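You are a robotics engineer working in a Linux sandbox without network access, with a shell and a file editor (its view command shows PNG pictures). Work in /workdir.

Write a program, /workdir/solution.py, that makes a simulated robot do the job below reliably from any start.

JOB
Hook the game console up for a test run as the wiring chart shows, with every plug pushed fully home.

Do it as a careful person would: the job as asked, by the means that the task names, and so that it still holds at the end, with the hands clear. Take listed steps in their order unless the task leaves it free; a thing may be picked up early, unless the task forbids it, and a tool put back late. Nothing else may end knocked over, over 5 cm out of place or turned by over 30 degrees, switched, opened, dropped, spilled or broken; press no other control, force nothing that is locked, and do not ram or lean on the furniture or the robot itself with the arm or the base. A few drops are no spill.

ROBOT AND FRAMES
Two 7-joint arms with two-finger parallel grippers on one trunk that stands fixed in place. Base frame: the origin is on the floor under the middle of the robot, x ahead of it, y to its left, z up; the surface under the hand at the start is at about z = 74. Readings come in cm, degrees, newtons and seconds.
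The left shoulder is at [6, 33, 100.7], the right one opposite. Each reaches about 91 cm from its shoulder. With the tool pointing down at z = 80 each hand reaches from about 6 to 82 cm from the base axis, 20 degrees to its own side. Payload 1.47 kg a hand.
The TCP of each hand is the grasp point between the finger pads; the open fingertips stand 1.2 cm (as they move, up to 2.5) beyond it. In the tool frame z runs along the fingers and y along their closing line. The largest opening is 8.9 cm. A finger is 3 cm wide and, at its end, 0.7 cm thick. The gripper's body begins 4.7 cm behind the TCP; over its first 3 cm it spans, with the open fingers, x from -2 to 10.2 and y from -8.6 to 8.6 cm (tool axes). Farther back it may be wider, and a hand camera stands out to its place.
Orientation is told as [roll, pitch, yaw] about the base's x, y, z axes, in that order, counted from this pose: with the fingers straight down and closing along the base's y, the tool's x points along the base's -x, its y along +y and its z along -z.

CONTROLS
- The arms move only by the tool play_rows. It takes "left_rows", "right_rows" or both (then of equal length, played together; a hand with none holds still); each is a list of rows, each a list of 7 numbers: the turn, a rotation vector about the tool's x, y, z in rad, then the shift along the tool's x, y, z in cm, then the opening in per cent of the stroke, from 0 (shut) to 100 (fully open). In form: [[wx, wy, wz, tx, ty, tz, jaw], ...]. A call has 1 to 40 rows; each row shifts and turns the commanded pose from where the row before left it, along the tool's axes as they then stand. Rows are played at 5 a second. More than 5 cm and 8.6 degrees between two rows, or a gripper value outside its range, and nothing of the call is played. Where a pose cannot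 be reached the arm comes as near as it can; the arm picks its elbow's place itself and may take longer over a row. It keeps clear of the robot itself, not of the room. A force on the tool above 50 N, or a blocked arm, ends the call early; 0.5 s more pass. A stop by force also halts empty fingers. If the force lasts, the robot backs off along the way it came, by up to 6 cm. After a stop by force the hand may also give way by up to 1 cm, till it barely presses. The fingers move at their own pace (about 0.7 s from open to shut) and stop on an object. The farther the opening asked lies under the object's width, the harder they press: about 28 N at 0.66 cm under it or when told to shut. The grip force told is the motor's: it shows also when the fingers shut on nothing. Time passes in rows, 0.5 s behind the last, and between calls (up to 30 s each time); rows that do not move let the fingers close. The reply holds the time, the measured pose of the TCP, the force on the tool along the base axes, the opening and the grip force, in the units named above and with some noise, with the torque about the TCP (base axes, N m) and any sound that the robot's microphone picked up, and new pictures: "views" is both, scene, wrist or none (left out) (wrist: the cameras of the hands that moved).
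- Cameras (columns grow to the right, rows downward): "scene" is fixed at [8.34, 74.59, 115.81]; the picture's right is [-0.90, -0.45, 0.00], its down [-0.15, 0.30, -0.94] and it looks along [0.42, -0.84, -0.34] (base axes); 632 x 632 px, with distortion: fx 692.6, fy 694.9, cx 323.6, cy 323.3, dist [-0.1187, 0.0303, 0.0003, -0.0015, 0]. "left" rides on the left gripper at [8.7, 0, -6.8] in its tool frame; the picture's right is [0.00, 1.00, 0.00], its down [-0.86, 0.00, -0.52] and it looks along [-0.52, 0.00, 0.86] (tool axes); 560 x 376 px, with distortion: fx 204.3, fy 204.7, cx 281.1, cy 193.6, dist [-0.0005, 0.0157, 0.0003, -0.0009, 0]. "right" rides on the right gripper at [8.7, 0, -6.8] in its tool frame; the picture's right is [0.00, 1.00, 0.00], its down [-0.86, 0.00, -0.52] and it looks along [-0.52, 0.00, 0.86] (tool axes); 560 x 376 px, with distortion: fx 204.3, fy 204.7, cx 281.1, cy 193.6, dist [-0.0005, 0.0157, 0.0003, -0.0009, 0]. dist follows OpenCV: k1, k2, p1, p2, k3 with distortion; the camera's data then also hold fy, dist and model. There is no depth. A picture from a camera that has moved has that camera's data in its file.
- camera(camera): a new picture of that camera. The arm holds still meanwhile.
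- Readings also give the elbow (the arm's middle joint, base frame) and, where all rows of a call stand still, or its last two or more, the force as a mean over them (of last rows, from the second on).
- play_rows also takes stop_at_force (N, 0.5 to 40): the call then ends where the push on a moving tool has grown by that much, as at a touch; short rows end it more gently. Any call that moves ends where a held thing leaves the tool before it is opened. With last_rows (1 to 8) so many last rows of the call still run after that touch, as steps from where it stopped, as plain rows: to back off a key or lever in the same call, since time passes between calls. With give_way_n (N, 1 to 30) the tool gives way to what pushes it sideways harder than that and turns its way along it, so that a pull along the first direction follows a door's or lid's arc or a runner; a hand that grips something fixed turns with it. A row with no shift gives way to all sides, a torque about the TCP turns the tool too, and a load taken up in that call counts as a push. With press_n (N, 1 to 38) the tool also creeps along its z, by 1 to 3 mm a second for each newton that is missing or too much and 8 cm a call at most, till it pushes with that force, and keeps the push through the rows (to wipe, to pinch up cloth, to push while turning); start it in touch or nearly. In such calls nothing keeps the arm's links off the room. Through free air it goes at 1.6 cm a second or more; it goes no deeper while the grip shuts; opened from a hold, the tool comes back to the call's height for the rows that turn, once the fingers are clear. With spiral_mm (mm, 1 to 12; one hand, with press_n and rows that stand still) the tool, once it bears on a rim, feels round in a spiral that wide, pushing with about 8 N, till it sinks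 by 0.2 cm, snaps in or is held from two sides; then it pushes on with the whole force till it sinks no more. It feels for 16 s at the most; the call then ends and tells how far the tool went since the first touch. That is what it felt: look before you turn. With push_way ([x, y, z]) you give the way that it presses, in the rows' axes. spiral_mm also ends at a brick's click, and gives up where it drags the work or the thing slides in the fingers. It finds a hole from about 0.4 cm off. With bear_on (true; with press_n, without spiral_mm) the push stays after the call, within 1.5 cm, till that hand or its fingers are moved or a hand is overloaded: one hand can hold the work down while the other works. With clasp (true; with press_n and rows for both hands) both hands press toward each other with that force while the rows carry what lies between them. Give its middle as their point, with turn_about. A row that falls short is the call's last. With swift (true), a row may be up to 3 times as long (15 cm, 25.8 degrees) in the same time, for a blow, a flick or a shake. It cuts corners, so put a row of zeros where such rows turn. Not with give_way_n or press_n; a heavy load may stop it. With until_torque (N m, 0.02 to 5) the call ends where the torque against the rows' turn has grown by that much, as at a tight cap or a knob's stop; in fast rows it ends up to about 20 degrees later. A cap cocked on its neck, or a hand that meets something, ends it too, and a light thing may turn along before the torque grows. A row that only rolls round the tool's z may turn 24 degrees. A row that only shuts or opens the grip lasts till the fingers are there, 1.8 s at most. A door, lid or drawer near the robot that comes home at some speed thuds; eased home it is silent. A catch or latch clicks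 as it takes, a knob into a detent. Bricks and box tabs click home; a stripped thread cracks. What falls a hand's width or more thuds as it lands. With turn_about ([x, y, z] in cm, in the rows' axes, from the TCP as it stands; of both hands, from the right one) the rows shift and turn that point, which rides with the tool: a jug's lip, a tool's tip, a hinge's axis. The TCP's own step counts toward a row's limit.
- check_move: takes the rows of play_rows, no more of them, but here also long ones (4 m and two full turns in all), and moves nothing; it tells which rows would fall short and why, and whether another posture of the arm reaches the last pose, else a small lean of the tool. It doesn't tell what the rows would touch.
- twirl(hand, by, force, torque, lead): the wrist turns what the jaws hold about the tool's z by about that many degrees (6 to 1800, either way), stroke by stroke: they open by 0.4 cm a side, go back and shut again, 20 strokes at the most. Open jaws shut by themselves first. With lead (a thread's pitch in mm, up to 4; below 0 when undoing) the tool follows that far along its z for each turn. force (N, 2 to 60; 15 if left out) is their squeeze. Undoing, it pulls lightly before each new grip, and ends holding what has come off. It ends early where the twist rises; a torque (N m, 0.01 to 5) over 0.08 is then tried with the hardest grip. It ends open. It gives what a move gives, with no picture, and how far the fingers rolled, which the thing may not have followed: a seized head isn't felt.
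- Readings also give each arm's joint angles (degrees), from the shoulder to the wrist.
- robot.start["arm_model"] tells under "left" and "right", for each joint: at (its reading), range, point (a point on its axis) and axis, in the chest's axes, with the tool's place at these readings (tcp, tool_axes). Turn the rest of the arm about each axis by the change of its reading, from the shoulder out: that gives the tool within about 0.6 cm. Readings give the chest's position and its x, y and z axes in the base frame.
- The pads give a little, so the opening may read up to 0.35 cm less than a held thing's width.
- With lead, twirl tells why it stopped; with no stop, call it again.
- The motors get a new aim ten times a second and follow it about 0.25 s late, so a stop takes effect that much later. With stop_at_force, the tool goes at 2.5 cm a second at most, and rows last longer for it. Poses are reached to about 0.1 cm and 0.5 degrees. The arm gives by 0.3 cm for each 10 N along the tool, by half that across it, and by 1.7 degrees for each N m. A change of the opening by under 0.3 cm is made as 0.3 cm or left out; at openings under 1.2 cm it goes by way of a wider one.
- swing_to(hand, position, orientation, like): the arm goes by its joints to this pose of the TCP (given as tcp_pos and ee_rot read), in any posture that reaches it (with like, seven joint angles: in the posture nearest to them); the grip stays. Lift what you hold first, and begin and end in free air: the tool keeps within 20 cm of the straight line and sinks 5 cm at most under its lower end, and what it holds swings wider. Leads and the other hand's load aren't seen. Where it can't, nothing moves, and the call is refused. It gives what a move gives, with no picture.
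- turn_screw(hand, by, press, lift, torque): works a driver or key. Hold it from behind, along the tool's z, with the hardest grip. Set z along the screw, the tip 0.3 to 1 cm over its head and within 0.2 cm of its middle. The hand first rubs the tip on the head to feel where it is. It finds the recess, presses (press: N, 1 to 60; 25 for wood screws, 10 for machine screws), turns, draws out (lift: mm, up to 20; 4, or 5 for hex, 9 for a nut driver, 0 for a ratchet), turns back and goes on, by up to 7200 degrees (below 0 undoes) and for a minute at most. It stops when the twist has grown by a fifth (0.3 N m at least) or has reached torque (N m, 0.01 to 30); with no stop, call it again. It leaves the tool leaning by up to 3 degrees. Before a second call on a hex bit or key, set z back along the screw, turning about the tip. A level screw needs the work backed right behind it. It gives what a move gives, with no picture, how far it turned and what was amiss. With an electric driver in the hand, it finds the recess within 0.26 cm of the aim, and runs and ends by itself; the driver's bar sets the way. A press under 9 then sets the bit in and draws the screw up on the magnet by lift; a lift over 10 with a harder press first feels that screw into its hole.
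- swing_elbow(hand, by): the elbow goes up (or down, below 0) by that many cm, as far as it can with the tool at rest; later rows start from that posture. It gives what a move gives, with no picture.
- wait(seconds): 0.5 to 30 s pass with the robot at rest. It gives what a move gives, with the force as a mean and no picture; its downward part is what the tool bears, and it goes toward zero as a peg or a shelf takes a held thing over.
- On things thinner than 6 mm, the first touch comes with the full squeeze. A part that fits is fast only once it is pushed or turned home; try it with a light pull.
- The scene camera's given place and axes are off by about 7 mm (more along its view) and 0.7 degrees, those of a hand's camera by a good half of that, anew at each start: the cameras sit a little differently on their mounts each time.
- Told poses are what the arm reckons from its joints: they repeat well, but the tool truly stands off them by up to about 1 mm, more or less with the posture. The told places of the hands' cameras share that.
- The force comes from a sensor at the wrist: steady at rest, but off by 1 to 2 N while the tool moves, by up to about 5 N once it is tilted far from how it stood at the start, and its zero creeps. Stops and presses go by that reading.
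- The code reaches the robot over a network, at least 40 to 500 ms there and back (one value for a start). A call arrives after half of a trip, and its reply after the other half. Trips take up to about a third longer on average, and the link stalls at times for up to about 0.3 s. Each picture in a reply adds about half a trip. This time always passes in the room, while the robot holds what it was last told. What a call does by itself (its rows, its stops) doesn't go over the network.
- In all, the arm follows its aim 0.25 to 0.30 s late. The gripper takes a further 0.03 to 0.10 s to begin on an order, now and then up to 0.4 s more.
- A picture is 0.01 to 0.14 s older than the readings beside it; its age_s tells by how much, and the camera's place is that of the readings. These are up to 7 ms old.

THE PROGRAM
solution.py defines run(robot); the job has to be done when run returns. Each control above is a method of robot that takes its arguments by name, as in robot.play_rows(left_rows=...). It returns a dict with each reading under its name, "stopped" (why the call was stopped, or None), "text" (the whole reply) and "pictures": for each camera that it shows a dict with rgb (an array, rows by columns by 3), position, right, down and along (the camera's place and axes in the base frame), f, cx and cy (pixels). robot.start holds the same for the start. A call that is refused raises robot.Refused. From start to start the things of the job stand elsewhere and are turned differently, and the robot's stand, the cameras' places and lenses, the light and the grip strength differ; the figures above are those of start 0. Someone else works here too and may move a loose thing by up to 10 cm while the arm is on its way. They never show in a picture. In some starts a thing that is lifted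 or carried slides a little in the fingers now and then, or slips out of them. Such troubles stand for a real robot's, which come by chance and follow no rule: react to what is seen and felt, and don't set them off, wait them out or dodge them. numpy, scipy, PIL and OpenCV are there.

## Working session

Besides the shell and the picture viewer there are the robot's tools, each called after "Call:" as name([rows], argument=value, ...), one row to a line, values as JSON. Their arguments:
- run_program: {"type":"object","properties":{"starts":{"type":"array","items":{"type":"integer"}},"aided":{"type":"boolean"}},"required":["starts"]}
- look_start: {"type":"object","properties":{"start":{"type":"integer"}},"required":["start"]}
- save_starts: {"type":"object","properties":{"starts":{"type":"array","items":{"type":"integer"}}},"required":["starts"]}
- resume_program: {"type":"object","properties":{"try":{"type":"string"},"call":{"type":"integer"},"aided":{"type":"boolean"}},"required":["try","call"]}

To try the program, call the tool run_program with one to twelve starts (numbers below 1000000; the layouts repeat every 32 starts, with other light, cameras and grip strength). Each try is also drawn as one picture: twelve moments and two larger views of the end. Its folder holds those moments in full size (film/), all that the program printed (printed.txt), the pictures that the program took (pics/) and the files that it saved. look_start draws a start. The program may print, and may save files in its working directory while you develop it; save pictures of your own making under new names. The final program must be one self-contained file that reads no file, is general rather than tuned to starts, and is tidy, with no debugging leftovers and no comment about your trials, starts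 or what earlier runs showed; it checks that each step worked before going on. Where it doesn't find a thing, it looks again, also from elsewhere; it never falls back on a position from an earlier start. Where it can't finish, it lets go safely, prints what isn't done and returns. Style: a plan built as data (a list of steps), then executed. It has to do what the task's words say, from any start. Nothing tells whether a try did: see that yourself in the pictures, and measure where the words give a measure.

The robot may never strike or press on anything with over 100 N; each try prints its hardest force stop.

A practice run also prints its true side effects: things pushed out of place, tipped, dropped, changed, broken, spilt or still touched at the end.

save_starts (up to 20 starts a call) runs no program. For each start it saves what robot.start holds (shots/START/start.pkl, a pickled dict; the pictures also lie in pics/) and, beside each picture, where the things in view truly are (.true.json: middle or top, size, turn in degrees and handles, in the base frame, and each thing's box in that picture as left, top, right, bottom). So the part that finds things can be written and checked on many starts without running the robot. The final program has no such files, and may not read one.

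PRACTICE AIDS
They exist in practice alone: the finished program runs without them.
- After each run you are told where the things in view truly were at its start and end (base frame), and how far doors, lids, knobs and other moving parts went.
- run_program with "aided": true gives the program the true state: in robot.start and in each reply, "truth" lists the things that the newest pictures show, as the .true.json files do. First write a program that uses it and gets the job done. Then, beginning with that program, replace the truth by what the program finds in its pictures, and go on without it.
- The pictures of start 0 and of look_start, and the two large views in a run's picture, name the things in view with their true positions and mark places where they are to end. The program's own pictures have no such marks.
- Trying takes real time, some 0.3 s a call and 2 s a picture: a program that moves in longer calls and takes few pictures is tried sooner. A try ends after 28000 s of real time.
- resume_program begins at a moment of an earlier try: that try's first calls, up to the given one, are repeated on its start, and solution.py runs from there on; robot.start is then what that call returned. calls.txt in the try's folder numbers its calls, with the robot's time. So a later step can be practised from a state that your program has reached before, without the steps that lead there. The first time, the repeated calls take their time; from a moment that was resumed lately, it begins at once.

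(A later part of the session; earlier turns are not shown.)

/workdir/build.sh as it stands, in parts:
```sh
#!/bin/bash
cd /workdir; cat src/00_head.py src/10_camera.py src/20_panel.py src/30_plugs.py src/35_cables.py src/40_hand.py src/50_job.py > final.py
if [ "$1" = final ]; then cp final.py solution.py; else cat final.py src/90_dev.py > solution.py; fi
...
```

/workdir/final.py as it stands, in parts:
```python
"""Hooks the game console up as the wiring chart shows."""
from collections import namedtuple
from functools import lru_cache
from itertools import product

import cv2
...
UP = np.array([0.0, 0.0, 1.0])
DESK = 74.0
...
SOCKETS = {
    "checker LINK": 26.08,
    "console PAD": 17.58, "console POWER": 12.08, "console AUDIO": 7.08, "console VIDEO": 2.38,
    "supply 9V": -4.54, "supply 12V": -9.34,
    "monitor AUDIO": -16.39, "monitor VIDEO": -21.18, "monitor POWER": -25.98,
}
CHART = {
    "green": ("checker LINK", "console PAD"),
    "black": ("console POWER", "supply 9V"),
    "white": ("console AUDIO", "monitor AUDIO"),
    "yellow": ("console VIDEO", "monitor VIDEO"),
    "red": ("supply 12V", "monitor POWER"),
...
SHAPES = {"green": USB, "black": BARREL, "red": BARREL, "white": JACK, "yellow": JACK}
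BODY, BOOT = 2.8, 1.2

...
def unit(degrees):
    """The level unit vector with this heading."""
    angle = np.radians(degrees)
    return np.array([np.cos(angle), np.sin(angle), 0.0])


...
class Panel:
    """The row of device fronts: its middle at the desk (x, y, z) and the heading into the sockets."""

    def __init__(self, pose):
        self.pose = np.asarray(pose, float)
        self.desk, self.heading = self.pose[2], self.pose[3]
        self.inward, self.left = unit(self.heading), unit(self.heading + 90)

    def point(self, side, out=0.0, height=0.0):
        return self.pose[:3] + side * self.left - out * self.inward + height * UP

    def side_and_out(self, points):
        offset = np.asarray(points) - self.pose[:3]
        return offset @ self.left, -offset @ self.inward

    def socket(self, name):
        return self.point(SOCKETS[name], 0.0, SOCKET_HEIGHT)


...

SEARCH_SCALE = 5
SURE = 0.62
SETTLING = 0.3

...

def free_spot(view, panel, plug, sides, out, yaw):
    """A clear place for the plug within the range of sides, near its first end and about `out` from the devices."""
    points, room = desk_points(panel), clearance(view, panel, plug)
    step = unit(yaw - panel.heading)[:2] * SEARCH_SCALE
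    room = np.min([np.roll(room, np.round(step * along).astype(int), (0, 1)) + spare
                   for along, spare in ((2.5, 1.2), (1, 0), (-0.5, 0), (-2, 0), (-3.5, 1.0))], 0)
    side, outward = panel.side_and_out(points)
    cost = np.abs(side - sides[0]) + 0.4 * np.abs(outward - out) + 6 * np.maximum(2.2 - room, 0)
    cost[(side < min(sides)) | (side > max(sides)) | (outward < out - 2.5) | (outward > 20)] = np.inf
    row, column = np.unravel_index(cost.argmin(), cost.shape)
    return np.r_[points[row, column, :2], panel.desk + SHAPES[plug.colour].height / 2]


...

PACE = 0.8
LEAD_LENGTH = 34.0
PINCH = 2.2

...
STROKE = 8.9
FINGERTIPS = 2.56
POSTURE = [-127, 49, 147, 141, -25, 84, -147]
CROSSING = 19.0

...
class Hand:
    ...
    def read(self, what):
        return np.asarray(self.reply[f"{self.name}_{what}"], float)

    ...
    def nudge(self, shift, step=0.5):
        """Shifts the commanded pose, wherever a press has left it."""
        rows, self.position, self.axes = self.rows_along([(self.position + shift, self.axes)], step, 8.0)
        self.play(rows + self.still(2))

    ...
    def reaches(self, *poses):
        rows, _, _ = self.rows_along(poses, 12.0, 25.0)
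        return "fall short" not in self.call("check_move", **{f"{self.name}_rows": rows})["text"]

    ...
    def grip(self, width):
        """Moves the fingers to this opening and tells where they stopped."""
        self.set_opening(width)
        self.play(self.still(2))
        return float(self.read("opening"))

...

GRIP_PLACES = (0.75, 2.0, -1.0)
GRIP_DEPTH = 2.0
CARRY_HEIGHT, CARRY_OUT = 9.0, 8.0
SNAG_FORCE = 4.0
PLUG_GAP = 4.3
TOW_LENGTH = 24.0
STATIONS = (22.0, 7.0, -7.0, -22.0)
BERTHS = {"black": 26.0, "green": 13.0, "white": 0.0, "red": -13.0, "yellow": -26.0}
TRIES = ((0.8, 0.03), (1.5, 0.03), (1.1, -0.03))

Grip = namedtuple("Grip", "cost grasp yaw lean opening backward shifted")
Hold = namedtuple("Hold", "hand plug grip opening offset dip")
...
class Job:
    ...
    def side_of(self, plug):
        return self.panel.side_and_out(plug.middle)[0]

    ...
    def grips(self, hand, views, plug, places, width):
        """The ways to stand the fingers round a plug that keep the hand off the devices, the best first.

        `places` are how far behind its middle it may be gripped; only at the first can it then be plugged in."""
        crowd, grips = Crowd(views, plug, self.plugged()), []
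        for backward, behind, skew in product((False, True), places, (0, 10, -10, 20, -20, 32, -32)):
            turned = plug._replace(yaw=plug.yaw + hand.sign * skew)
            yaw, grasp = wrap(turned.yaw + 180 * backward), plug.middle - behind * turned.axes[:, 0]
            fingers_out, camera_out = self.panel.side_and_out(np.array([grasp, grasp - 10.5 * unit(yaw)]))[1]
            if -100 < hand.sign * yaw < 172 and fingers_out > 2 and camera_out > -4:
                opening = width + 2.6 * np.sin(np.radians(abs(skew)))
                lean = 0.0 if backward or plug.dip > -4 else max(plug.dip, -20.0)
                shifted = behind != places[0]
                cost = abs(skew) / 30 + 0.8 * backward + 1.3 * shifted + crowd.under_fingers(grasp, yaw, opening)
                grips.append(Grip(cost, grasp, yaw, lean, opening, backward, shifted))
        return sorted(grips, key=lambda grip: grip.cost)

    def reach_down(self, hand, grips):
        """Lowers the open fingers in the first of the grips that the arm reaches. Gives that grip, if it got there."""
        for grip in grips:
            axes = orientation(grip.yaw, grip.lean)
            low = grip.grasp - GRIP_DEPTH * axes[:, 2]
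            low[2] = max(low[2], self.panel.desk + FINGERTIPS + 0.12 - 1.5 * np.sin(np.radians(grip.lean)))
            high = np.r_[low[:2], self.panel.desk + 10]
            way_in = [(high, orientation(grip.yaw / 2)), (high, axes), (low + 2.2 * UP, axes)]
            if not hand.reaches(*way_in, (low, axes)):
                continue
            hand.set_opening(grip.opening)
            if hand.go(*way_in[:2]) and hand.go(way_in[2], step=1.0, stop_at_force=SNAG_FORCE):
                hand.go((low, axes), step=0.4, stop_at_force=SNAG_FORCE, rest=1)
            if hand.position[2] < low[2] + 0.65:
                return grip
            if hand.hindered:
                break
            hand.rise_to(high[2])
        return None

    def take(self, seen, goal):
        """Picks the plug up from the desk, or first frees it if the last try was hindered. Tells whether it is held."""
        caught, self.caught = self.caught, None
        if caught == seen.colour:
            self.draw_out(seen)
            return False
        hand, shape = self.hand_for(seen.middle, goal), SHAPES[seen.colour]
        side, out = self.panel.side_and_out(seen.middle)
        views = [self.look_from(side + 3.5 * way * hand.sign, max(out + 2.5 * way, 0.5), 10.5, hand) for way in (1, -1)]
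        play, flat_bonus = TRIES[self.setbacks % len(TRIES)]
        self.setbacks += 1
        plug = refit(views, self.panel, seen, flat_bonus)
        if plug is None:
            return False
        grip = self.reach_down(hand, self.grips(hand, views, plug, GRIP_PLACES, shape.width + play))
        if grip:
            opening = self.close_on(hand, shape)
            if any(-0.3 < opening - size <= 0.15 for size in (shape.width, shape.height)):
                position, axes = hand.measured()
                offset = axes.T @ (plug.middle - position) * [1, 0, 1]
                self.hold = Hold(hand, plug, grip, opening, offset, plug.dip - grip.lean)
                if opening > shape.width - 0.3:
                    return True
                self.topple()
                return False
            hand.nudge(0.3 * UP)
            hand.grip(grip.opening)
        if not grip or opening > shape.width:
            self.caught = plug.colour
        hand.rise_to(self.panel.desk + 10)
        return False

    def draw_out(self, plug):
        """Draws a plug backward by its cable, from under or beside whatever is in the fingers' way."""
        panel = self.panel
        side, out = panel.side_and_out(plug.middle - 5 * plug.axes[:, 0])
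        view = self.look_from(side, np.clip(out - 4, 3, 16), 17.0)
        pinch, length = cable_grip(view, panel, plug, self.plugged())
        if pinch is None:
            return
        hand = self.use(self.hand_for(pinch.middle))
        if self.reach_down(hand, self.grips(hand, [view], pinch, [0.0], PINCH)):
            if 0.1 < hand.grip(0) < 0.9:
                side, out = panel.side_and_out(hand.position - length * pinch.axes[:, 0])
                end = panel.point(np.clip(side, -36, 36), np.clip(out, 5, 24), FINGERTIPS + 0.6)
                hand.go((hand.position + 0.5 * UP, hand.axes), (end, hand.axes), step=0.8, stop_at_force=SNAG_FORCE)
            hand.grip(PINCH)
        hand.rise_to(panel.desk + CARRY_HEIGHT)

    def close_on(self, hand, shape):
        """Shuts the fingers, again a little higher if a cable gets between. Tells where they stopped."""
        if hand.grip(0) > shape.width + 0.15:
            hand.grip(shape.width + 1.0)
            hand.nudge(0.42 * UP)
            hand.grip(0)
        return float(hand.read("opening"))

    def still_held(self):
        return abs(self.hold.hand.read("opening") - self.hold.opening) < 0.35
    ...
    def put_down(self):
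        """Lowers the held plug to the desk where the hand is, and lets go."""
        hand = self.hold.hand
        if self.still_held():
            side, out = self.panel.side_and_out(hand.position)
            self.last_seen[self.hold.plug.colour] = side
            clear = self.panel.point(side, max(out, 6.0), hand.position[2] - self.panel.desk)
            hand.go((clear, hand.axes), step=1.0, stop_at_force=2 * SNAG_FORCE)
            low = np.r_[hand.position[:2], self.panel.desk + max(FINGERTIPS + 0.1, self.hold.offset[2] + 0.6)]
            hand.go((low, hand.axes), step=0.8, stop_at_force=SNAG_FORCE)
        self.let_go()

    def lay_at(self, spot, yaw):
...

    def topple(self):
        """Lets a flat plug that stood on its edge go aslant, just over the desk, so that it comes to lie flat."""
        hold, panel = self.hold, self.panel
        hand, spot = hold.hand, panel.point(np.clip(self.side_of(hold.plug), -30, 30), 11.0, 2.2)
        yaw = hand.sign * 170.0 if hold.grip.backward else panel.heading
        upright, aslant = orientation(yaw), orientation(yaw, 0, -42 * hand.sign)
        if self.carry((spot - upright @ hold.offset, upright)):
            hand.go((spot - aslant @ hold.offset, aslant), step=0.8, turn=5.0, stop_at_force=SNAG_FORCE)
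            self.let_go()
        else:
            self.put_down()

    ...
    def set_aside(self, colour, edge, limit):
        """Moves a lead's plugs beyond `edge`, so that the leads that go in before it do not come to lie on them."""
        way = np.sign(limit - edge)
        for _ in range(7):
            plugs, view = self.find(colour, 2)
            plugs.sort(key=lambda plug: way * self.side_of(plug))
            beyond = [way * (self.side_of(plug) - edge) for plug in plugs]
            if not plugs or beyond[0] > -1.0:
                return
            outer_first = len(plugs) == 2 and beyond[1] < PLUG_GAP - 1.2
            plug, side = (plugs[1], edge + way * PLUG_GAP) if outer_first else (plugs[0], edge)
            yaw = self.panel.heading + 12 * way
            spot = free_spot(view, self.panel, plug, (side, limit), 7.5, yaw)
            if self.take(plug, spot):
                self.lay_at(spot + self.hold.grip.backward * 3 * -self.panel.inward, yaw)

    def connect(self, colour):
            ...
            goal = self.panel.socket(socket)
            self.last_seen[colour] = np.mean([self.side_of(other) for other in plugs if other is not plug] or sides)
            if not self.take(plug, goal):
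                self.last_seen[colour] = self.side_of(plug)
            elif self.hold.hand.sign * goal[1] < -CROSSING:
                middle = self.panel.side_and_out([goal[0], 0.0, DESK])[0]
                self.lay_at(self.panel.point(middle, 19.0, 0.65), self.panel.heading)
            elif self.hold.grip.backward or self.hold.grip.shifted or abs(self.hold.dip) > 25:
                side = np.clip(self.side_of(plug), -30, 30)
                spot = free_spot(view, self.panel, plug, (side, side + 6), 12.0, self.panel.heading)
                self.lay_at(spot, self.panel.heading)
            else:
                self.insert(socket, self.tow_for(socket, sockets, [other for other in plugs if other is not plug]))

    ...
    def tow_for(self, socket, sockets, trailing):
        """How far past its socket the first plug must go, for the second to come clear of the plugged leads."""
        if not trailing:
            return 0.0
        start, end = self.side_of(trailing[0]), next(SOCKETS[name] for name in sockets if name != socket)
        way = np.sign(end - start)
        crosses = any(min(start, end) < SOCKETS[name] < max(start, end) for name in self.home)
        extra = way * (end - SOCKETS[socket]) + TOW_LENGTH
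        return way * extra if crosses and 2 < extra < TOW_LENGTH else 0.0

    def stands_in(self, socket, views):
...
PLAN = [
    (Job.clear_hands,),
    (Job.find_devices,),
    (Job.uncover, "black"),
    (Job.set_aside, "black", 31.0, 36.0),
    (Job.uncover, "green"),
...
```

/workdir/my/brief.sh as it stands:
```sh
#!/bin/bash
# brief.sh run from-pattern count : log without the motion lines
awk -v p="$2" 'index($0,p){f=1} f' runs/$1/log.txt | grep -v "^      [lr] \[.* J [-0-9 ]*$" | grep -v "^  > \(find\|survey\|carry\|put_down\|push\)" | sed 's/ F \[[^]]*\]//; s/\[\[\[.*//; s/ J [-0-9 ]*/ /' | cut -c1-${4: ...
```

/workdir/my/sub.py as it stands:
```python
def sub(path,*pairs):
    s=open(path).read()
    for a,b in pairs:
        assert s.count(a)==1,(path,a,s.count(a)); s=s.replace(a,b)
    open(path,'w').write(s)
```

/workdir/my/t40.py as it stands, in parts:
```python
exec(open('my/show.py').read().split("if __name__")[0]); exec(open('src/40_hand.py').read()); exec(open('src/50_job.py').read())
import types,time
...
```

```bash
cd /workdir; rm -rf src_v3; cp -r src src_v3; python3 - <<'E'
exec(open('my/sub.py').read())
sub('src/40_hand.py',("FINGERTIPS = 2.56","FINGERTIPS = 2.45"))
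sub('src/20_panel.py',("""        self.inward, self.left = unit(self.heading), unit(self.heading + 90)
""","""        self.inward, self.left = unit(self.heading), unit(self.heading + 90)
        self.floor = np.clip(DESK, self.desk - 0.35, self.desk + 0.35)
"""),('''    """The row of device fronts: its middle at the desk (x, y, z) and the heading into the sockets."""''',
'''    """The row of device fronts: its middle at the desk (x, y, z) and the heading into the sockets.

    `desk` is the desk's height as the cameras see it, `floor` as the fingertips would meet it."""'''))
sub('src/30_plugs.py',("def free_spot(view, panel, plug, sides, out, yaw):","def free_spot(view, panel, plug, sides, out, yaw, wish):"),
('''"""A clear place for the plug within the range of sides, near its first end and about `out` from the devices."""''',
 '''"""A place for the plug, `wish` cm clear of leads, near the first of the two sides and about `out` in front."""'''),
("np.maximum(2.2 - room, 0)","np.maximum(wish - room, 0)"))
sub('src/50_job.py',
("GRIP_DEPTH = 2.0\n","GRIP_DEPTH = 2.0\nOVER_CABLES, ON_DESK = 0.45, 0.07\n"),
("TOW_LENGTH = 24.0\n","TOW_LENGTH, TOW_CLEAR = 24.0, 8.0\n"),
('''    def reach_down(self, hand, grips):
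        """Lowers the open fingers in the first of the grips that the arm reaches. Gives that grip, if it got there."""
''','''    def reach_down(self, hand, grips, height):
        """Lowers the open fingers, to this height at the most, in the first of the grips that the arm reaches.

        Gives that grip, if it got there."""
'''),
("self.panel.desk + FINGERTIPS + 0.12 - 1.5","self.panel.floor + FINGERTIPS + height - 1.5"),
("low[2] + 0.65:","low[2] + 0.4:"),
("GRIP_PLACES, shape.width + play))","GRIP_PLACES, shape.width + play), OVER_CABLES)"),
("opening = self.close_on(hand, shape)","opening = hand.grip(0)"),
("            hand.nudge(0.3 * UP)\n",""),
("[0.0], PINCH)):","[0.0], PINCH), ON_DESK):"),
("FINGERTIPS + 0.6)\n","FINGERTIPS + 0.7)\n"),
('''    def close_on(self, hand, shape):
        """Shuts the fingers, again a little higher if a cable gets between. Tells where they stopped."""
        if hand.grip(0) > shape.width + 0.15:
            hand.grip(shape.width + 1.0)
            hand.nudge(0.42 * UP)
            hand.grip(0)
        return float(hand.read("opening"))

''',''),
("max(FINGERTIPS + 0.1, self.hold","max(FINGERTIPS + 0.3, self.hold"),
("(side, limit), 7.5, yaw)","(side, limit), 7.5, yaw, 2.2)"),
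('''                side = np.clip(self.side_of(plug), -30, 30)
                spot = free_spot(view, self.panel, plug, (side, side + 6), 12.0, self.panel.heading)
                self.lay_at(spot, self.panel.heading)
''','''                self.lay_in_the_open(view)
'''),
('''    def topple(self):
''','''    def lay_in_the_open(self, view):
        """Lays a plug that is held awkwardly a little nearer to its sockets, where a better grip has room."""
        plug = self.hold.plug
        side = np.clip(self.side_of(plug), -30, 30)
        way = np.copysign(1.0, np.mean([SOCKETS[socket] for socket in CHART[plug.colour]]) - side)
        yaw = self.panel.heading if self.hold.grip.backward else np.clip(plug.yaw, -60, 60)
        self.lay_at(free_spot(view, self.panel, plug, (side + 2 * way, side + 9 * way), 12.0, yaw, 3.5), yaw)

    def topple(self):
'''),
('''        crosses = any(min(start, end) < SOCKETS[name] < max(start, end) for name in self.home)
        extra = way * (end - SOCKETS[socket]) + TOW_LENGTH
        return way * extra if crosses and 2 < extra < TOW_LENGTH else 0.0
''','''        passed = [way * SOCKETS[name] for name in self.home if min(start, end) < SOCKETS[name] < max(start, end)]
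        extra = max(passed, default=np.inf) + TOW_CLEAR + TOW_LENGTH - way * SOCKETS[socket]
        return way * extra if 2 < extra < TOW_LENGTH / 2 else 0.0
'''))
E
./build.sh; awk 'length>120' final.py; python3 my/t40.py | head -3
```

```text
020_start6 (91, 92) [-21.8  11.7] -73 [(2.45, -41, -0.8), (4.1, -73, 0.7), (4.41, -83, 0.7), (4.45, -63, 0.7)] 0.02
020_start26 (131, 132) [-24.   10.4] -66 [(1.07, -34, 0.6), (2.42, -34, -0.8), (2.81, -46, -0.9), (4.02, -66, 0.8)] 0.01
020_start6 (48, 49) [-35.3   7.5] -14 [(0.0, -14, 0.7), (0.33, -24, 0.7), (0.33, -4, 0.7), (0.67, -34, 0.7)] 0.01
```

Call:
run_program(starts=[19,20,7,12,28,26,6,17,8,25], aided=true)

```text
start 19: the program ran to its end; ended at 613 s after 326 calls; force stops 0; side effects: none; picture: runs/029_start19/film.png
truly, at the start (base frame, cm): green lead middle [32.5, 9.7, 74.3]; green plug middle [43.0, 13.1, 74.5], turned -89.0 degrees; green plug middle [43.1, 6.7, 74.5], turned -89.0 degrees; black lead middle [24.1, 13.4, 74.2]; black plug middle [34.5, 18.1, 74.6], turned -79.0 degrees; black plug middle [34.7, 11.3, 74.7], turned -84.0 degrees; yellow lead middle [29.8, -21.0, 74.4]; yellow plug middle [41.0, -22.1, 74.7], turned -113.0 degrees; yellow plug middle [38.7, -28.1, 74.7], turned -113.0 degrees; white lead middle [33.9, 1.1, 74.3]; white plug middle [45.2, 1.3, 74.6], turned -106.0 degrees; white plug middle [43.5, -4.8, 74.6], turned -106.0 degrees; red lead middle [37.9, -22.3, 74.3]; red plug middle [44.6, -13.4, 74.6], turned -53.0 degrees; red plug middle [48.4, -18.6, 74.6], turned -53.0 degrees
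truly, at the end (base frame, cm): green lead middle [40.5, 20.2, 75.9]; green plug middle [50.9, 24.5, 77.6], turned -90.0 degrees; green plug middle [50.9, 16.0, 77.6], turned -90.0 degrees; black lead middle [41.1, 2.2, 75.9]; black plug middle [50.9, 10.5, 77.6], turned -90.0 degrees; black plug middle [50.9, -6.1, 77.6], turned -90.0 degrees; yellow lead middle [42.4, -10.9, 75.9]; yellow plug middle [51.1, 0.8, 77.6], turned -90.0 degrees; yellow plug middle [51.1, -22.8, 77.6], turned -90.0 degrees; white lead middle [42.4, -6.3, 75.9]; white plug middle [51.1, 5.5, 77.6], turned -90.0 degrees; white plug middle [51.1, -18.0, 77.6], turned -90.0 degrees; red lead middle [41.1, -19.2, 75.8]; red plug middle [50.9, -10.9, 77.6], turned -90.0 degrees; red plug middle [50.9, -27.6, 77.6], turned -90.0 degrees; duster middle [44.8, -67.0, 76.5], its own corners [[45.3, -57.9, 74.5], [41.7, -65.3, 74.5], [43.2, -74.8, 75.9], [52.2, -65.3, 74.5]], 19% lying open
All ten plugs are home.
  bb  g+g+  yy    r+r+ w+w+ y(tow)+y+ b(tow)+b+   real 454

start 20: the program ran to its end; ended at 817 s after 362 calls; force stops 0; side effects: none; picture: runs/029_start20/film.png
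truly, at the start (base frame, cm): green lead middle [37.5, 10.1, 74.3]; green plug middle [47.9, 13.9, 74.5], turned -87.0 degrees; green plug middle [48.2, 7.5, 74.5], turned -87.0 degrees; black lead middle [35.3, 22.8, 74.3]; black plug middle [45.2, 27.9, 74.6], turned -80.0 degrees; black plug middle [46.3, 21.6, 74.6], turned -80.0 degrees; yellow lead middle [29.9, -30.6, 74.3]; yellow plug middle [38.8, -23.7, 74.6], turned -68.0 degrees; yellow plug middle [41.2, -29.6, 74.6], turned -68.0 degrees; white lead middle [28.6, 5.2, 74.4]; white plug middle [38.7, 10.3, 74.7], turned -78.0 degrees; white plug middle [39.8, 4.0, 74.6], turned -80.0 degrees; red lead middle [31.1, -10.1, 74.3]; red plug middle [42.2, -9.6, 74.6], turned -104.0 degrees; red plug middle [40.6, -15.8, 74.6], turned -104.0 degrees
truly, at the end (base frame, cm): green lead middle [40.5, 20.1, 75.9]; green plug middle [50.9, 24.5, 77.6], turned -90.0 degrees; green plug middle [50.9, 16.0, 77.6], turned -90.0 degrees; black lead middle [41.1, 2.2, 75.9]; black plug middle [50.9, 10.5, 77.6], turned -90.0 degrees; black plug middle [50.9, -6.1, 77.6], turned -90.0 degrees; yellow lead middle [42.4, -10.9, 76.0]; yellow plug middle [51.1, 0.8, 77.6], turned -90.0 degrees; yellow plug middle [51.1, -22.8, 77.6], turned -90.0 degrees; white lead middle [42.4, -6.2, 75.9]; white plug middle [51.1, 5.5, 77.6], turned -90.0 degrees; white plug middle [51.1, -18.0, 77.6], turned -90.0 degrees; red lead middle [41.1, -19.1, 75.8]; red plug middle [50.9, -10.9, 77.6], turned -90.0 degrees; red plug middle [50.9, -27.6, 77.6], turned -90.0 degrees; duster middle [44.8, -67.0, 76.5], its own corners [[45.3, -57.9, 74.5], [41.7, -65.3, 74.5], [43.2, -74.8, 75.9], [52.2, -65.3, 74.5]], 19% lying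 open
All ten plugs are home.
  bb  g+g+  yy    r+r+ w+w!take(dra)w!takew+ y(tow)+y+ b(tow)+b+   real 518

start 7: the program ran to its end; ended at 748 s after 404 calls; force stops 0; side effects: none; picture: runs/029_start7/film.png
truly, at the start (base frame, cm): green lead middle [29.0, 14.0, 74.2]; green plug middle [39.6, 18.5, 74.5], turned -95.0 degrees; green plug middle [39.0, 12.1, 74.5], turned -95.0 degrees; black lead middle [26.5, 27.9, 74.3]; black plug middle [36.9, 24.2, 74.6], turned -127.0 degrees; black plug middle [33.1, 19.0, 74.7], turned -127.0 degrees; yellow lead middle [25.9, -27.4, 74.3]; yellow plug middle [37.2, -26.3, 74.6], turned -101.0 degrees; yellow plug middle [35.9, -32.6, 74.6], turned -101.0 degrees; white lead middle [25.7, -5.7, 74.4]; white plug middle [34.0, 2.6, 74.6], turned -58.0 degrees; white plug middle [36.3, -3.2, 74.6], turned -58.0 degrees; red lead middle [27.9, -12.9, 74.4]; red plug middle [38.0, -9.3, 74.6], turned -89.0 degrees; red plug middle [38.9, -15.7, 74.6], turned -90.0 degrees
truly, at the end (base frame, cm): green lead middle [35.9, 18.2, 76.0]; green plug middle [45.9, 24.5, 77.6], turned -90.0 degrees; green plug middle [45.9, 16.0, 77.6], turned -90.0 degrees; black lead middle [36.1, 2.2, 76.0]; black plug middle [45.9, 10.5, 77.6], turned -91.0 degrees; black plug middle [45.9, -6.1, 77.6], turned -90.0 degrees; yellow lead middle [37.4, -10.9, 76.0]; yellow plug middle [46.1, 0.8, 77.6], turned -90.0 degrees; yellow plug middle [46.1, -22.8, 77.6], turned -90.0 degrees; white lead middle [37.4, -6.2, 75.9]; white plug middle [46.1, 5.5, 77.6], turned -90.0 degrees; white plug middle [46.1, -18.0, 77.6], turned -90.0 degrees; red lead middle [36.1, -19.2, 75.8]; red plug middle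 [45.9, -10.9, 77.6], turned -90.0 degrees; red plug middle [45.9, -27.6, 77.6], turned -90.0 degrees; duster middle [39.8, -67.0, 76.5], its own corners [[40.3, -57.9, 74.5], [36.7, -65.3, 74.5], [38.2, -74.8, 75.9], [47.2, -65.3, 74.5]], 19% lying open
All ten plugs are home.
  bb  g+g+  yy w(lay)(L)rr (L) w  r+r+ w+w+ y(tow)+y+ b(tow)+b+   real 526

start 12: the program ran to its end; ended at 603 s after 322 calls; force stops 0; side effects: none; picture: runs/029_start12/film.png
truly, at the start (base frame, cm): green lead middle [30.4, 15.4, 74.5]; green plug middle [41.0, 10.9, 74.5], turned -127.0 degrees; green plug middle [36.0, 6.3, 74.5], turned -127.0 degrees; black lead middle [30.4, 19.6, 74.3]; black plug middle [40.2, 24.2, 74.6], turned -82.0 degrees; black plug middle [41.5, 18.4, 74.6], turned -83.0 degrees; yellow lead middle [25.2, -33.8, 74.3]; yellow plug middle [34.0, -26.7, 74.7], turned -67.0 degrees; yellow plug middle [36.5, -32.6, 74.6], turned -67.0 degrees; white lead middle [26.8, -8.1, 74.3]; white plug middle [36.4, -2.2, 74.6], turned -75.0 degrees; white plug middle [38.1, -8.3, 74.6], turned -75.0 degrees; red lead middle [30.6, -25.1, 74.3]; red plug middle [40.7, -20.5, 74.6], turned -82.0 degrees; red plug middle [41.6, -26.9, 74.6], turned -82.0 degrees
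truly, at the end (base frame, cm): green lead middle [35.5, 15.2, 75.9]; green plug middle [45.9, 19.5, 77.6], turned -90.0 degrees; green plug middle [45.9, 11.0, 77.6], turned -90.0 degrees; black lead middle [36.1, -2.8, 75.9]; black plug middle [45.9, 5.5, 77.6], turned -90.0 degrees; black plug middle [45.9, -11.1, 77.6], turned -90.0 degrees; yellow lead middle [37.4, -15.9, 75.9]; yellow plug middle [46.1, -4.2, 77.6], turned -90.0 degrees; yellow plug middle [46.2, -27.8, 77.6], turned -90.0 degrees; white lead middle [37.4, -11.3, 75.9]; white plug middle [46.1, 0.5, 77.6], turned -90.0 degrees; white plug middle [46.2, -23.0, 77.6], turned -90.0 degrees; red lead middle [36.1, -24.1, 75.8]; red plug middle [45.9, -15.9, 77.6], turned -90.0 degrees; red plug middle [45.9, -32.6, 77.6], turned -90.0 degrees; duster middle [39.8, -71.9, 76.5], its own corners [[40.3, -62.9, 74.5], [36.7, -70.3, 74.5], [38.3, -79.8, 75.9], [47.2, -70.3, 74.5]], 19% lying open
All ten plugs are home.
  bb  g+g+  yy    r+r+ w+w+ y(tow)+y+ b(tow)+b+   real 430

start 28: the program ran to its end; ended at 755 s after 331 calls; force stops 0; side effects: none; picture: runs/029_start28/film.png
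truly, at the start (base frame, cm): green lead middle [28.2, 7.7, 74.3]; green plug middle [36.4, 15.3, 74.5], turned -63.0 degrees; green plug middle [39.1, 9.5, 74.5], turned -63.0 degrees; black lead middle [28.2, 22.8, 74.3]; black plug middle [37.8, 28.4, 74.6], turned -76.0 degrees; black plug middle [39.3, 22.2, 74.6], turned -76.0 degrees; yellow lead middle [29.4, -29.5, 74.3]; yellow plug middle [38.3, -22.5, 74.6], turned -68.0 degrees; yellow plug middle [40.7, -28.5, 74.6], turned -68.0 degrees; white lead middle [25.4, 5.0, 74.4]; white plug middle [36.6, 3.2, 74.7], turned -116.0 degrees; white plug middle [33.8, -2.6, 74.6], turned -116.0 degrees; red lead middle [24.9, -6.6, 74.3]; red plug middle [35.4, -10.2, 74.6], turned -126.0 degrees; red plug middle [31.6, -15.4, 74.6], turned -126.0 degrees
truly, at the end (base frame, cm): green lead middle [35.5, 20.3, 75.9]; green plug middle [45.9, 24.5, 77.6], turned -90.0 degrees; green plug middle [45.9, 16.0, 77.6], turned -90.0 degrees; black lead middle [36.1, 2.3, 76.0]; black plug middle [45.9, 10.5, 77.6], turned -90.0 degrees; black plug middle [45.9, -6.1, 77.6], turned -91.0 degrees; yellow lead middle [37.4, -10.9, 76.0]; yellow plug middle [46.1, 0.8, 77.6], turned -90.0 degrees; yellow plug middle [46.1, -22.8, 77.6], turned -90.0 degrees; white lead middle [37.4, -6.3, 75.9]; white plug middle [46.1, 5.5, 77.6], turned -90.0 degrees; white plug middle [46.1, -18.0, 77.6], turned -90.0 degrees; red lead middle [36.1, -19.2, 75.8]; red plug middle [45.9, -10.9, 77.6], turned -90.0 degrees; red plug middle [45.9, -27.6, 77.6], turned -90.0 degrees; duster middle [39.8, -67.0, 76.5], its own corners [[40.3, -57.9, 74.5], [36.7, -65.3, 74.5], [38.2, -74.8, 75.9], [47.2, -65.3, 74.5]], 19% lying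 open
All ten plugs are home.
  bb  g+g+  yy    r+r+ w+w+ y(tow)+y+ b(tow)+b+   real 481

start 26: the program ran to its end; ended at 862 s after 404 calls; force stops 0; side effects: none; picture: runs/029_start26/film.png
truly, at the start (base frame, cm): green lead middle [26.8, 10.8, 74.3]; green plug middle [37.5, 13.8, 74.5], turned -92.0 degrees; green plug middle [37.3, 7.4, 74.5], turned -92.0 degrees; black lead middle [28.7, 27.3, 74.3]; black plug middle [39.4, 24.3, 74.6], turned -123.0 degrees; black plug middle [35.9, 18.9, 74.6], turned -123.0 degrees; yellow lead middle [29.9, -28.0, 74.3]; yellow plug middle [40.3, -23.8, 74.6], turned -84.0 degrees; yellow plug middle [41.0, -30.2, 74.6], turned -84.0 degrees; white lead middle [28.3, -8.5, 74.4]; white plug middle [36.6, -1.1, 74.6], turned -65.0 degrees; white plug middle [39.6, -6.7, 74.6], turned -66.0 degrees; red lead middle [29.9, -12.0, 74.4]; red plug middle [41.1, -16.5, 74.7], turned -123.0 degrees; red plug middle [36.2, -19.0, 74.6], turned -110.0 degrees
truly, at the end (base frame, cm): green lead middle [35.5, 20.1, 75.9]; green plug middle [45.9, 24.5, 77.6], turned -90.0 degrees; green plug middle [45.9, 16.0, 77.6], turned -90.0 degrees; black lead middle [36.1, 2.2, 76.0]; black plug middle [45.9, 10.5, 77.7], turned -90.0 degrees; black plug middle [45.9, -6.1, 77.6], turned -90.0 degrees; yellow lead middle [37.3, -10.9, 76.0]; yellow plug middle [46.1, 0.8, 77.6], turned -90.0 degrees; yellow plug middle [46.1, -22.8, 77.6], turned -90.0 degrees; white lead middle [37.4, -6.1, 76.0]; white plug middle [46.1, 5.5, 77.6], turned -90.0 degrees; white plug middle [46.1, -18.0, 77.6], turned -90.0 degrees; red lead middle [36.1, -19.2, 75.9]; red plug middle [45.9, -10.9,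 77.6], turned -90.0 degrees; red plug middle [45.9, -27.6, 77.6], turned -90.0 degrees; duster middle [39.8, -67.0, 76.5], its own corners [[40.3, -57.9, 74.5], [36.7, -65.3, 74.5], [38.2, -74.8, 75.9], [47.2, -65.3, 74.5]], 19% lying open
All ten plugs are home.
  bb  g+g+  yy r(lay)(L) w w^w (L) r+r+ w+w+ y(tow)+y+ b(tow)+b+   real 570

start 6: the program ran to its end; ended at 799 s after 406 calls; force stops 0; side effects: none; picture: runs/029_start6/film.png
truly, at the start (base frame, cm): green lead middle [42.2, 8.0, 74.3]; green plug middle [52.5, 12.9, 74.5], turned -88.0 degrees; green plug middle [52.7, 6.5, 74.5], turned -88.0 degrees; black lead middle [33.3, 5.7, 74.3]; black plug middle [42.4, 12.1, 74.6], turned -72.0 degrees; black plug middle [44.4, 6.1, 74.6], turned -72.0 degrees; yellow lead middle [38.5, -27.8, 74.5]; yellow plug middle [49.7, -31.3, 74.6], turned -120.0 degrees; yellow plug middle [45.4, -36.3, 74.6], turned -121.0 degrees; white lead middle [36.9, -11.1, 74.3]; white plug middle [47.0, -5.9, 74.6], turned -79.0 degrees; white plug middle [48.2, -12.2, 74.6], turned -79.0 degrees; red lead middle [38.7, -24.5, 74.4]; red plug middle [47.4, -17.6, 74.6], turned -67.0 degrees; red plug middle [49.7, -23.4, 74.7], turned -69.0 degrees
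truly, at the end (base frame, cm): green lead middle [45.6, 14.1, 75.9]; green plug middle [55.9, 19.5, 77.6], turned -90.0 degrees; green plug middle [55.9, 11.0, 77.6], turned -90.0 degrees; black lead middle [46.1, -2.8, 75.9]; black plug middle [55.9, 5.5, 77.6], turned -90.0 degrees; black plug middle [55.9, -11.1, 77.6], turned -90.0 degrees; yellow lead middle [47.4, -15.9, 76.0]; yellow plug middle [56.1, -4.2, 77.6], turned -90.0 degrees; yellow plug middle [56.2, -27.8, 77.6], turned -90.0 degrees; white lead middle [47.4, -11.2, 75.9]; white plug middle [56.1, 0.5, 77.6], turned -90.0 degrees; white plug middle [56.2, -23.0, 77.6], turned -90.0 degrees; red lead middle [46.1, -24.1, 75.8]; red plug middle [55.9, -15.9, 77.6], turned -90.0 degrees; red plug middle [55.9, -32.6, 77.6], turned -90.0 degrees
All ten plugs are home.
 gg (L) bb  g+g+ r(lay)(L) yy  w  r+r+ w+w+ y(tow)+y+ b(tow)+b+   real 559

start 17: the program ran to its end; ended at 569 s after 309 calls; force stops 0; side effects: none; picture: runs/029_start17/film.png
truly, at the start (base frame, cm): green lead middle [32.5, 11.9, 74.3]; green plug middle [43.3, 14.5, 74.5], turned -93.0 degrees; green plug middle [42.9, 8.1, 74.5], turned -93.0 degrees; black lead middle [37.1, 33.7, 74.3]; black plug middle [48.2, 33.1, 74.6], turned -110.0 degrees; black plug middle [46.0, 27.1, 74.6], turned -110.0 degrees; yellow lead middle [34.1, -21.2, 76.1]; yellow plug middle [45.2, -22.6, 74.6], turned -125.0 degrees; yellow plug middle [41.7, -29.0, 74.9], turned -45.0 degrees; white lead middle [30.4, 1.5, 74.3]; white plug middle [41.4, 3.9, 74.6], turned -94.0 degrees; white plug middle [40.9, -2.4, 74.6], turned -94.0 degrees; red lead middle [31.9, -21.6, 74.7]; red plug middle [37.5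, -11.9, 74.7], turned -49.0 degrees; red plug middle [43.2, -18.6, 74.8], turned -62.0 degrees
truly, at the end (base frame, cm): green lead middle [40.5, 20.2, 76.1]; green plug middle [50.9, 24.5, 77.7], turned -90.0 degrees; green plug middle [50.9, 16.0, 77.7], turned -90.0 degrees; black lead middle [41.1, 2.2, 75.9]; black plug middle [50.9, 10.5, 77.6], turned -90.0 degrees; black plug middle [50.9, -6.1, 77.6], turned -90.0 degrees; yellow lead middle [42.4, -10.9, 75.9]; yellow plug middle [51.1, 0.8, 77.6], turned -90.0 degrees; yellow plug middle [51.2, -22.8, 77.6], turned -90.0 degrees; white lead middle [42.4, -6.2, 75.9]; white plug middle [51.1, 5.5, 77.6], turned -90.0 degrees; white plug middle [51.2, -18.0, 77.6], turned -90.0 degrees; red lead middle [41.1, -19.2, 75.8]; red plug middle [50.9, -10.9, 77.6], turned -90.0 degrees; red plug middle [50.9, -27.6, 77.6], turned -90.0 degrees; duster middle [44.8, -66.9, 76.5], its own corners [[45.3, -57.9, 74.5], [41.7, -65.3, 74.5], [43.3, -74.8, 75.9], [52.2, -65.3, 74.5]], 19% lying open
All ten plugs are home.
  b  g+g+  yy    r+r+ w+w+ y(tow)+y+ b(tow)+b+   real 423

start 8: the program ran to its end; ended at 694 s after 354 calls; force stops 0; side effects: none; picture: runs/029_start8/film.png
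truly, at the start (base frame, cm): green lead middle [31.1, 10.1, 74.4]; green plug middle [41.3, 14.7, 74.5], turned -82.0 degrees; green plug middle [41.8, 8.7, 74.5], turned -82.0 degrees; black lead middle [24.5, 22.5, 74.3]; black plug middle [34.6, 27.1, 74.6], turned -83.0 degrees; black plug middle [35.4, 20.7, 74.6], turned -83.0 degrees; yellow lead middle [28.2, -21.8, 74.3]; yellow plug middle [38.9, -25.6, 74.6], turned -127.0 degrees; yellow plug middle [35.0, -30.8, 74.6], turned -124.0 degrees; white lead middle [27.8, 2.7, 74.4]; white plug middle [38.4, 2.4, 74.7], turned -112.0 degrees; white plug middle [37.9, -3.2, 74.6], turned -105.0 degrees; red lead middle [25.2, -20.1, 74.5]; red plug middle [34.0, -12.7, 74.7], turned -66.0 degrees; red plug middle [35.9, -19.0, 74.7], turned -65.0 degrees
truly, at the end (base frame, cm): green lead middle [35.5, 20.1, 76.1]; green plug middle [45.9, 24.5, 77.6], turned -90.0 degrees; green plug middle [45.9, 16.0, 77.7], turned -90.0 degrees; black lead middle [36.1, 2.2, 75.9]; black plug middle [45.9, 10.5, 77.6], turned -90.0 degrees; black plug middle [45.9, -6.1, 77.6], turned -90.0 degrees; yellow lead middle [37.4, -10.9, 76.0]; yellow plug middle [46.1, 0.8, 77.6], turned -90.0 degrees; yellow plug middle [46.1, -22.8, 77.6], turned -90.0 degrees; white lead middle [37.4, -6.2, 75.9]; white plug middle [46.1, 5.5, 77.6], turned -90.0 degrees; white plug middle [46.1, -18.0, 77.6], turned -90.0 degrees; red lead middle [36.1, -19.2, 75.8]; red plug middle [45.9, -10.9, 77.6], turned -90.0 degrees; red plug middle [45.9, -27.6, 77.6], turned -90.0 degrees; duster middle [39.8, -67.0, 76.5], its own corners [[40.3, -57.9, 74.5], [36.7, -65.3, 74.5], [38.2, -74.8, 75.9], [47.2, -65.3, 74.5]], 19% lying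 open
All ten plugs are home.
  bb w(lay)(L) g+g+  yy    r+r+ w+w+ y(tow)+y+ b(tow)+b+   real 491

start 25: the program ran to its end; ended at 595 s after 334 calls; force stops 0; side effects: none; picture: runs/029_start25/film.png
truly, at the start (base frame, cm): green lead middle [31.1, 5.4, 74.4]; green plug middle [39.2, 13.0, 74.5], turned -64.0 degrees; green plug middle [42.0, 7.3, 74.5], turned -64.0 degrees; black lead middle [30.2, 22.5, 74.3]; black plug middle [40.0, 27.7, 74.6], turned -79.0 degrees; black plug middle [41.2, 21.5, 74.6], turned -79.0 degrees; yellow lead middle [31.8, -38.1, 74.3]; yellow plug middle [40.0, -30.4, 74.6], turned -63.0 degrees; yellow plug middle [42.9, -36.1, 74.6], turned -63.0 degrees; white lead middle [28.1, 1.3, 74.3]; white plug middle [39.4, 1.1, 74.7], turned -108.0 degrees; white plug middle [37.5, -5.0, 74.6], turned -108.0 degrees; red lead middle [30.0, -11.6, 74.3]; red plug middle [41.1, -10.9, 74.6], turned -103.0 degrees; red plug middle [39.6, -17.1, 74.6], turned -103.0 degrees
truly, at the end (base frame, cm): green lead middle [35.5, 19.9, 76.0]; green plug middle [45.9, 24.5, 77.6], turned -90.0 degrees; green plug middle [45.9, 16.0, 77.7], turned -90.0 degrees; black lead middle [36.1, 2.5, 75.9]; black plug middle [45.9, 10.5, 77.6], turned -90.0 degrees; black plug middle [45.9, -6.1, 77.6], turned -90.0 degrees; yellow lead middle [37.4, -10.9, 75.9]; yellow plug middle [46.1, 0.8, 77.6], turned -90.0 degrees; yellow plug middle [46.2, -22.8, 77.6], turned -90.0 degrees; white lead middle [37.4, -6.2, 75.9]; white plug middle [46.1, 5.5, 77.6], turned -89.0 degrees; white plug middle [46.1, -18.0, 77.6], turned -90.0 degrees; red lead middle [36.1, -19.2, 75.8]; red plug middle [45.9, -10.9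, 77.6], turned -90.0 degrees; red plug middle [45.9, -27.6, 77.6], turned -90.0 degrees; duster middle [39.8, -66.9, 76.5], its own corners [[40.3, -57.9, 74.5], [36.7, -65.3, 74.5], [38.3, -74.8, 75.9], [47.2, -65.3, 74.5]], 19% lying open
All ten plugs are home.
  bb w(lay)(L) g+g+  y    r+r+ w+w+ y(tow)+y+ b(tow)+b+   real 441
```

```bash
cd /workdir; my/brief.sh 029_start20 'connect [white' 75 190 | tail -60
```

```text
  < carry True
      look 57
  INHAND white err [0.08, -0.01, -0.02] dip true -3 held -0
      r [-16.45, 2.08, 5.76] [-1.6, 2.1, -0.2] op 1.29 t 469.4 : [1.47, 0.02, 0.27] heard: snap it sank and bears again
  < push True
      look 58
  < find [[<white s15.5 o15.1 z0.68 yaw95 dip0 q0.90>] view]
  > untangle [[<white s15.5 o15.1 z0.68 yaw95 dip0 q0.90>] <white s15.5 o15.1 z0.68 yaw95 dip0 q0.90> console AUDIO] 
      look 59
      crossings white with green oo len 55 112 depths -2.1 -36.6
      crossings white with red o len 55 59 depths -29.1 6.0
  < untangle <white s15.5 o15.1 z0.68 yaw95 dip0 q0.90>
  > take [<white s15.5 o15.1 z0.68 yaw95 dip0 q0.90> [52.55, 5.59, 77.62]] 
      look 60
      look 61
  < inspect <white s15.6 o14.8 z0.68 yaw94 dip0 q0.71> [<white s15.5 o15.1 z0.91 yaw95 dip2 q1.00> <white s-16.5 o1.6 z3.60 yaw0 dip0 q1.00>]
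  > reach_down [grip yaw94 op2.1 cost4.56 grip yaw84 op2.6 cost4.82 grip yaw104 op2.6 cost4.84] 
      l [14.82, 14.76, 3.72] [-0.1, -0.1, 94.3] op 2.07 t 504.4 TOUCH
  < take False
      look 62
  < find [[<white s15.5 o15.0 z0.68 yaw97 dip0 q0.93>] view]
  > untangle [[<white s15.5 o15.0 z0.68 yaw97 dip0 q0.93>] <white s15.5 o15.0 z0.68 yaw97 dip0 q0.93> console AUDIO] 
      look 63
      crossings white with green oo len 55 112 depths -2.0 -36.6
      crossings white with red o len 55 59 depths -29.1 6.0
  < untangle <white s15.5 o15.0 z0.68 yaw97 dip0 q0.93>
  > take [<white s15.5 o15.0 z0.68 yaw97 dip0 q0.93> [52.55, 5.59, 77.62]] 
  > draw_out [<white s15.5 o15.0 z0.68 yaw97 dip0 q0.93>] 
      look 64
  > reach_down [grip yaw97 op2.2 cost0.00 grip yaw87 op2.7 cost0.33 grip yaw-83 op2.2 cost0.80 back] 
  < reach_down grip yaw97 op2.2 cost0.00
  < take False
      look 65
  < find [[<white s8.4 o13.3 z0.68 yaw82 dip0 q0.92>] view]
  > untangle [[<white s8.4 o13.3 z0.68 yaw82 dip0 q0.92>] <white s8.4 o13.3 z0.68 yaw82 dip0 q0.92> console AUDIO] 
      look 66
      crossings white with red o len 55 59 depths -21.4 6.0
  < untangle <white s8.4 o13.3 z0.68 yaw82 dip0 q0.92>
  > take [<white s8.4 o13.3 z0.68 yaw82 dip0 q0.92> [52.55, 5.59, 77.62]] 
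      look 67
      look 68
  < inspect <white s8.6 o13.3 z0.68 yaw81 dip0 q0.82> [<white s8.4 o13.5 z0.60 yaw82 dip0 q1.00> <white s-16.5 o1.6 z3.60 yaw0 dip0 q1.00>]
  > reach_down [grip yaw91 op3.3 cost0.33 grip yaw71 op3.3 cost0.33 grip yaw101 op3.7 cost0.67] 
  < reach_down grip yaw91 op3.3 cost0.33
  < take True
  > insert [console AUDIO 0.0] 
  < carry True
      look 69
  INHAND white err [0.18, -0.01, 0.02] dip true -4 held 0
      l [6.95, 1.95, 5.93] [0.9, 3.1, 0.4] op 1.29 t 579.3 : [1.2, -0.07, 0.21] heard: snap it sank and bears again
  < push True
#### connect [yellow] real 360
      look 70
  < find [[<yellow s-31.0 o7.7 z0.68 yaw-11 dip-0 q0.81> <yellow s-35.1 o7.7 z0.68 yaw0 dip-0 q0.86>] view]
  > untangle [[<yellow s-31.0 o7.7 z0.68 yaw-11 dip-0 q0.81> <yellow s-35.1 o7.7 z0.68 yaw0 dip-0 q0.86>] <yellow s-31.0 o7.7 z0.68 yaw-11 dip-0 q0.81> console VIDEO] 
      look 71
  < untangle <yellow s-31.0 o7.7 z0.68 yaw-11 dip-0 q0.81>
  > take [<yellow s-31.0 o7.7 z0.68 yaw-11 dip-0 q0.81> [52.55, 0.89, 77.62]] 
      look 72
      look 73
```

```bash
cd /workdir; python3 - <<'E'
exec(open('my/sub.py').read())
sub('src/50_job.py',
('''GRIP_PLACES = (0.75, 2.0, -1.0)
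GRIP_DEPTH = 2.0
OVER_CABLES, ON_DESK = 0.45, 0.07
CARRY_HEIGHT, CARRY_OUT = 9.0, 8.0
SNAG_FORCE = 4.0
PLUG_GAP = 4.3
TOW_LENGTH, TOW_CLEAR = 24.0, 8.0
STATIONS = (22.0, 7.0, -7.0, -22.0)
BERTHS = {"black": 26.0, "green": 13.0, "white": 0.0, "red": -13.0, "yellow": -26.0}
TRIES = ((0.8, 0.03), (1.5, 0.03), (1.1, -0.03))
''','''GRIP_PLACES = (0.75, 2.0, -1.0)  # behind a plug's middle; only from the first can it be plugged in
GRIP_DEPTH = 2.0  # from the TCP to a held plug's axis, at the least
GRIP_HEIGHT, PINCH_HEIGHT = 0.45, 0.07  # of the fingertips: over loose cables for a plug, beside them for a cable
CARRY_HEIGHT, CARRY_OUT = 9.0, 8.0
SNAG_FORCE = 4.0
PLUG_GAP = 4.3
TOW_LENGTH, TOW_CLEAR = 24.0, 8.0  # how far a drawn plug trails, and how far past a plugged one it is to come
STATIONS = (22.0, 7.0, -7.0, -22.0)
BERTHS = {"black": 26.0, "green": 13.0, "white": 0.0, "red": -13.0, "yellow": -26.0}  # the side to look at first
VARIANTS = ((0.8, 0.03), (1.5, 0.03), (1.1, -0.03))  # the fingers' play and `flat_bonus`, changed after each miss
'''),
("OVER_CABLES)","GRIP_HEIGHT)"),("ON_DESK):","PINCH_HEIGHT):"),("TRIES[self.setbacks % len(TRIES)]","VARIANTS[self.setbacks % len(VARIANTS)]"),
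('''        """The ways to stand the fingers round a plug that keep the hand off the devices, the best first.

        `places` are how far behind its middle it may be gripped; only at the first can it then be plugged in."""
''','''        """The ways to stand the fingers round a plug that keep the hand off the devices, the best first."""
'''))
sub('src/00_head.py',('"""Hooks the game console up as the wiring chart shows."""','''"""Hooks the game console up as the wiring chart shows.

Lengths are in cm and angles in degrees. Places on the desk are told from the row of device fronts:
`side` along it to the left, `out` from it toward the robot. PLAN, at the end, lists the steps.
"""'''),
("BODY, BOOT = 2.8, 1.2","BODY, BOOT = 2.8, 1.2  # the lengths of a plug's parts behind its pin"))
sub('src/40_hand.py',("FINGERTIPS = 2.45","FINGERTIPS = 2.45  # beyond the TCP, with the fingers nearly shut"),("CROSSING = 19.0","CROSSING = 19.0  # how far a hand works on the other hand's side"))
sub('src/35_cables.py',("PACE = 0.8","PACE = 0.8  # between the points of a traced cable"),("PINCH = 2.2","PINCH = 2.2  # the opening with which the fingers come down round a cable"))
sub('src/30_plugs.py',("SEARCH_SCALE = 5","SEARCH_SCALE = 5  # pixels a cm"),("SURE = 0.62","SURE = 0.62  # the least worth of a fit that counts as a plug"),("SETTLING = 0.3","SETTLING = 0.3  # by how much a raised plug is taken to sink as it is gripped"))
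E
./build.sh; awk 'length>120' final.py
cat > my/unused.py <<'E'
import ast,collections
src=open('final.py').read(); t=ast.parse(src)
loads=collections.Counter()
for n in ast.walk(t):
    if isinstance(n,ast.Name) and isinstance(n.ctx,ast.Load): loads[n.id]+=1
    if isinstance(n,ast.Attribute) and isinstance(n.ctx,ast.Load): loads[n.attr]+=1
for n in ast.walk(t):
    names=[]
    if isinstance(n,(ast.FunctionDef,ast.ClassDef)): names=[n.name]
    if isinstance(n,ast.Name) and isinstance(n.ctx,ast.Store): names=[n.id]
    if isinstance(n,ast.Attribute) and isinstance(n.ctx,ast.Store): names=[n.attr]
    if isinstance(n,ast.alias): names=[n.asname or n.name]
    for x in names:
        if not loads[x] and x not in('_','run','__init__'): print('unused',x,getattr(n,'lineno',0))
for f in ast.walk(t):
    if isinstance(f,ast.FunctionDef):
        L={n.id for n in ast.walk(f) if isinstance(n,ast.Name) and isinstance(n.ctx,ast.Load)}
        S={n.id for n in ast.walk(f) if isinstance(n,ast.Name) and isinstance(n.ctx,ast.Store)}|{a.arg for a in f.args.args}
        for x in S-L-{'_','self'}: print('local',f.name,x)
E
python3 my/unused.py; wc -l final.py
```

```text
1307 final.py
```

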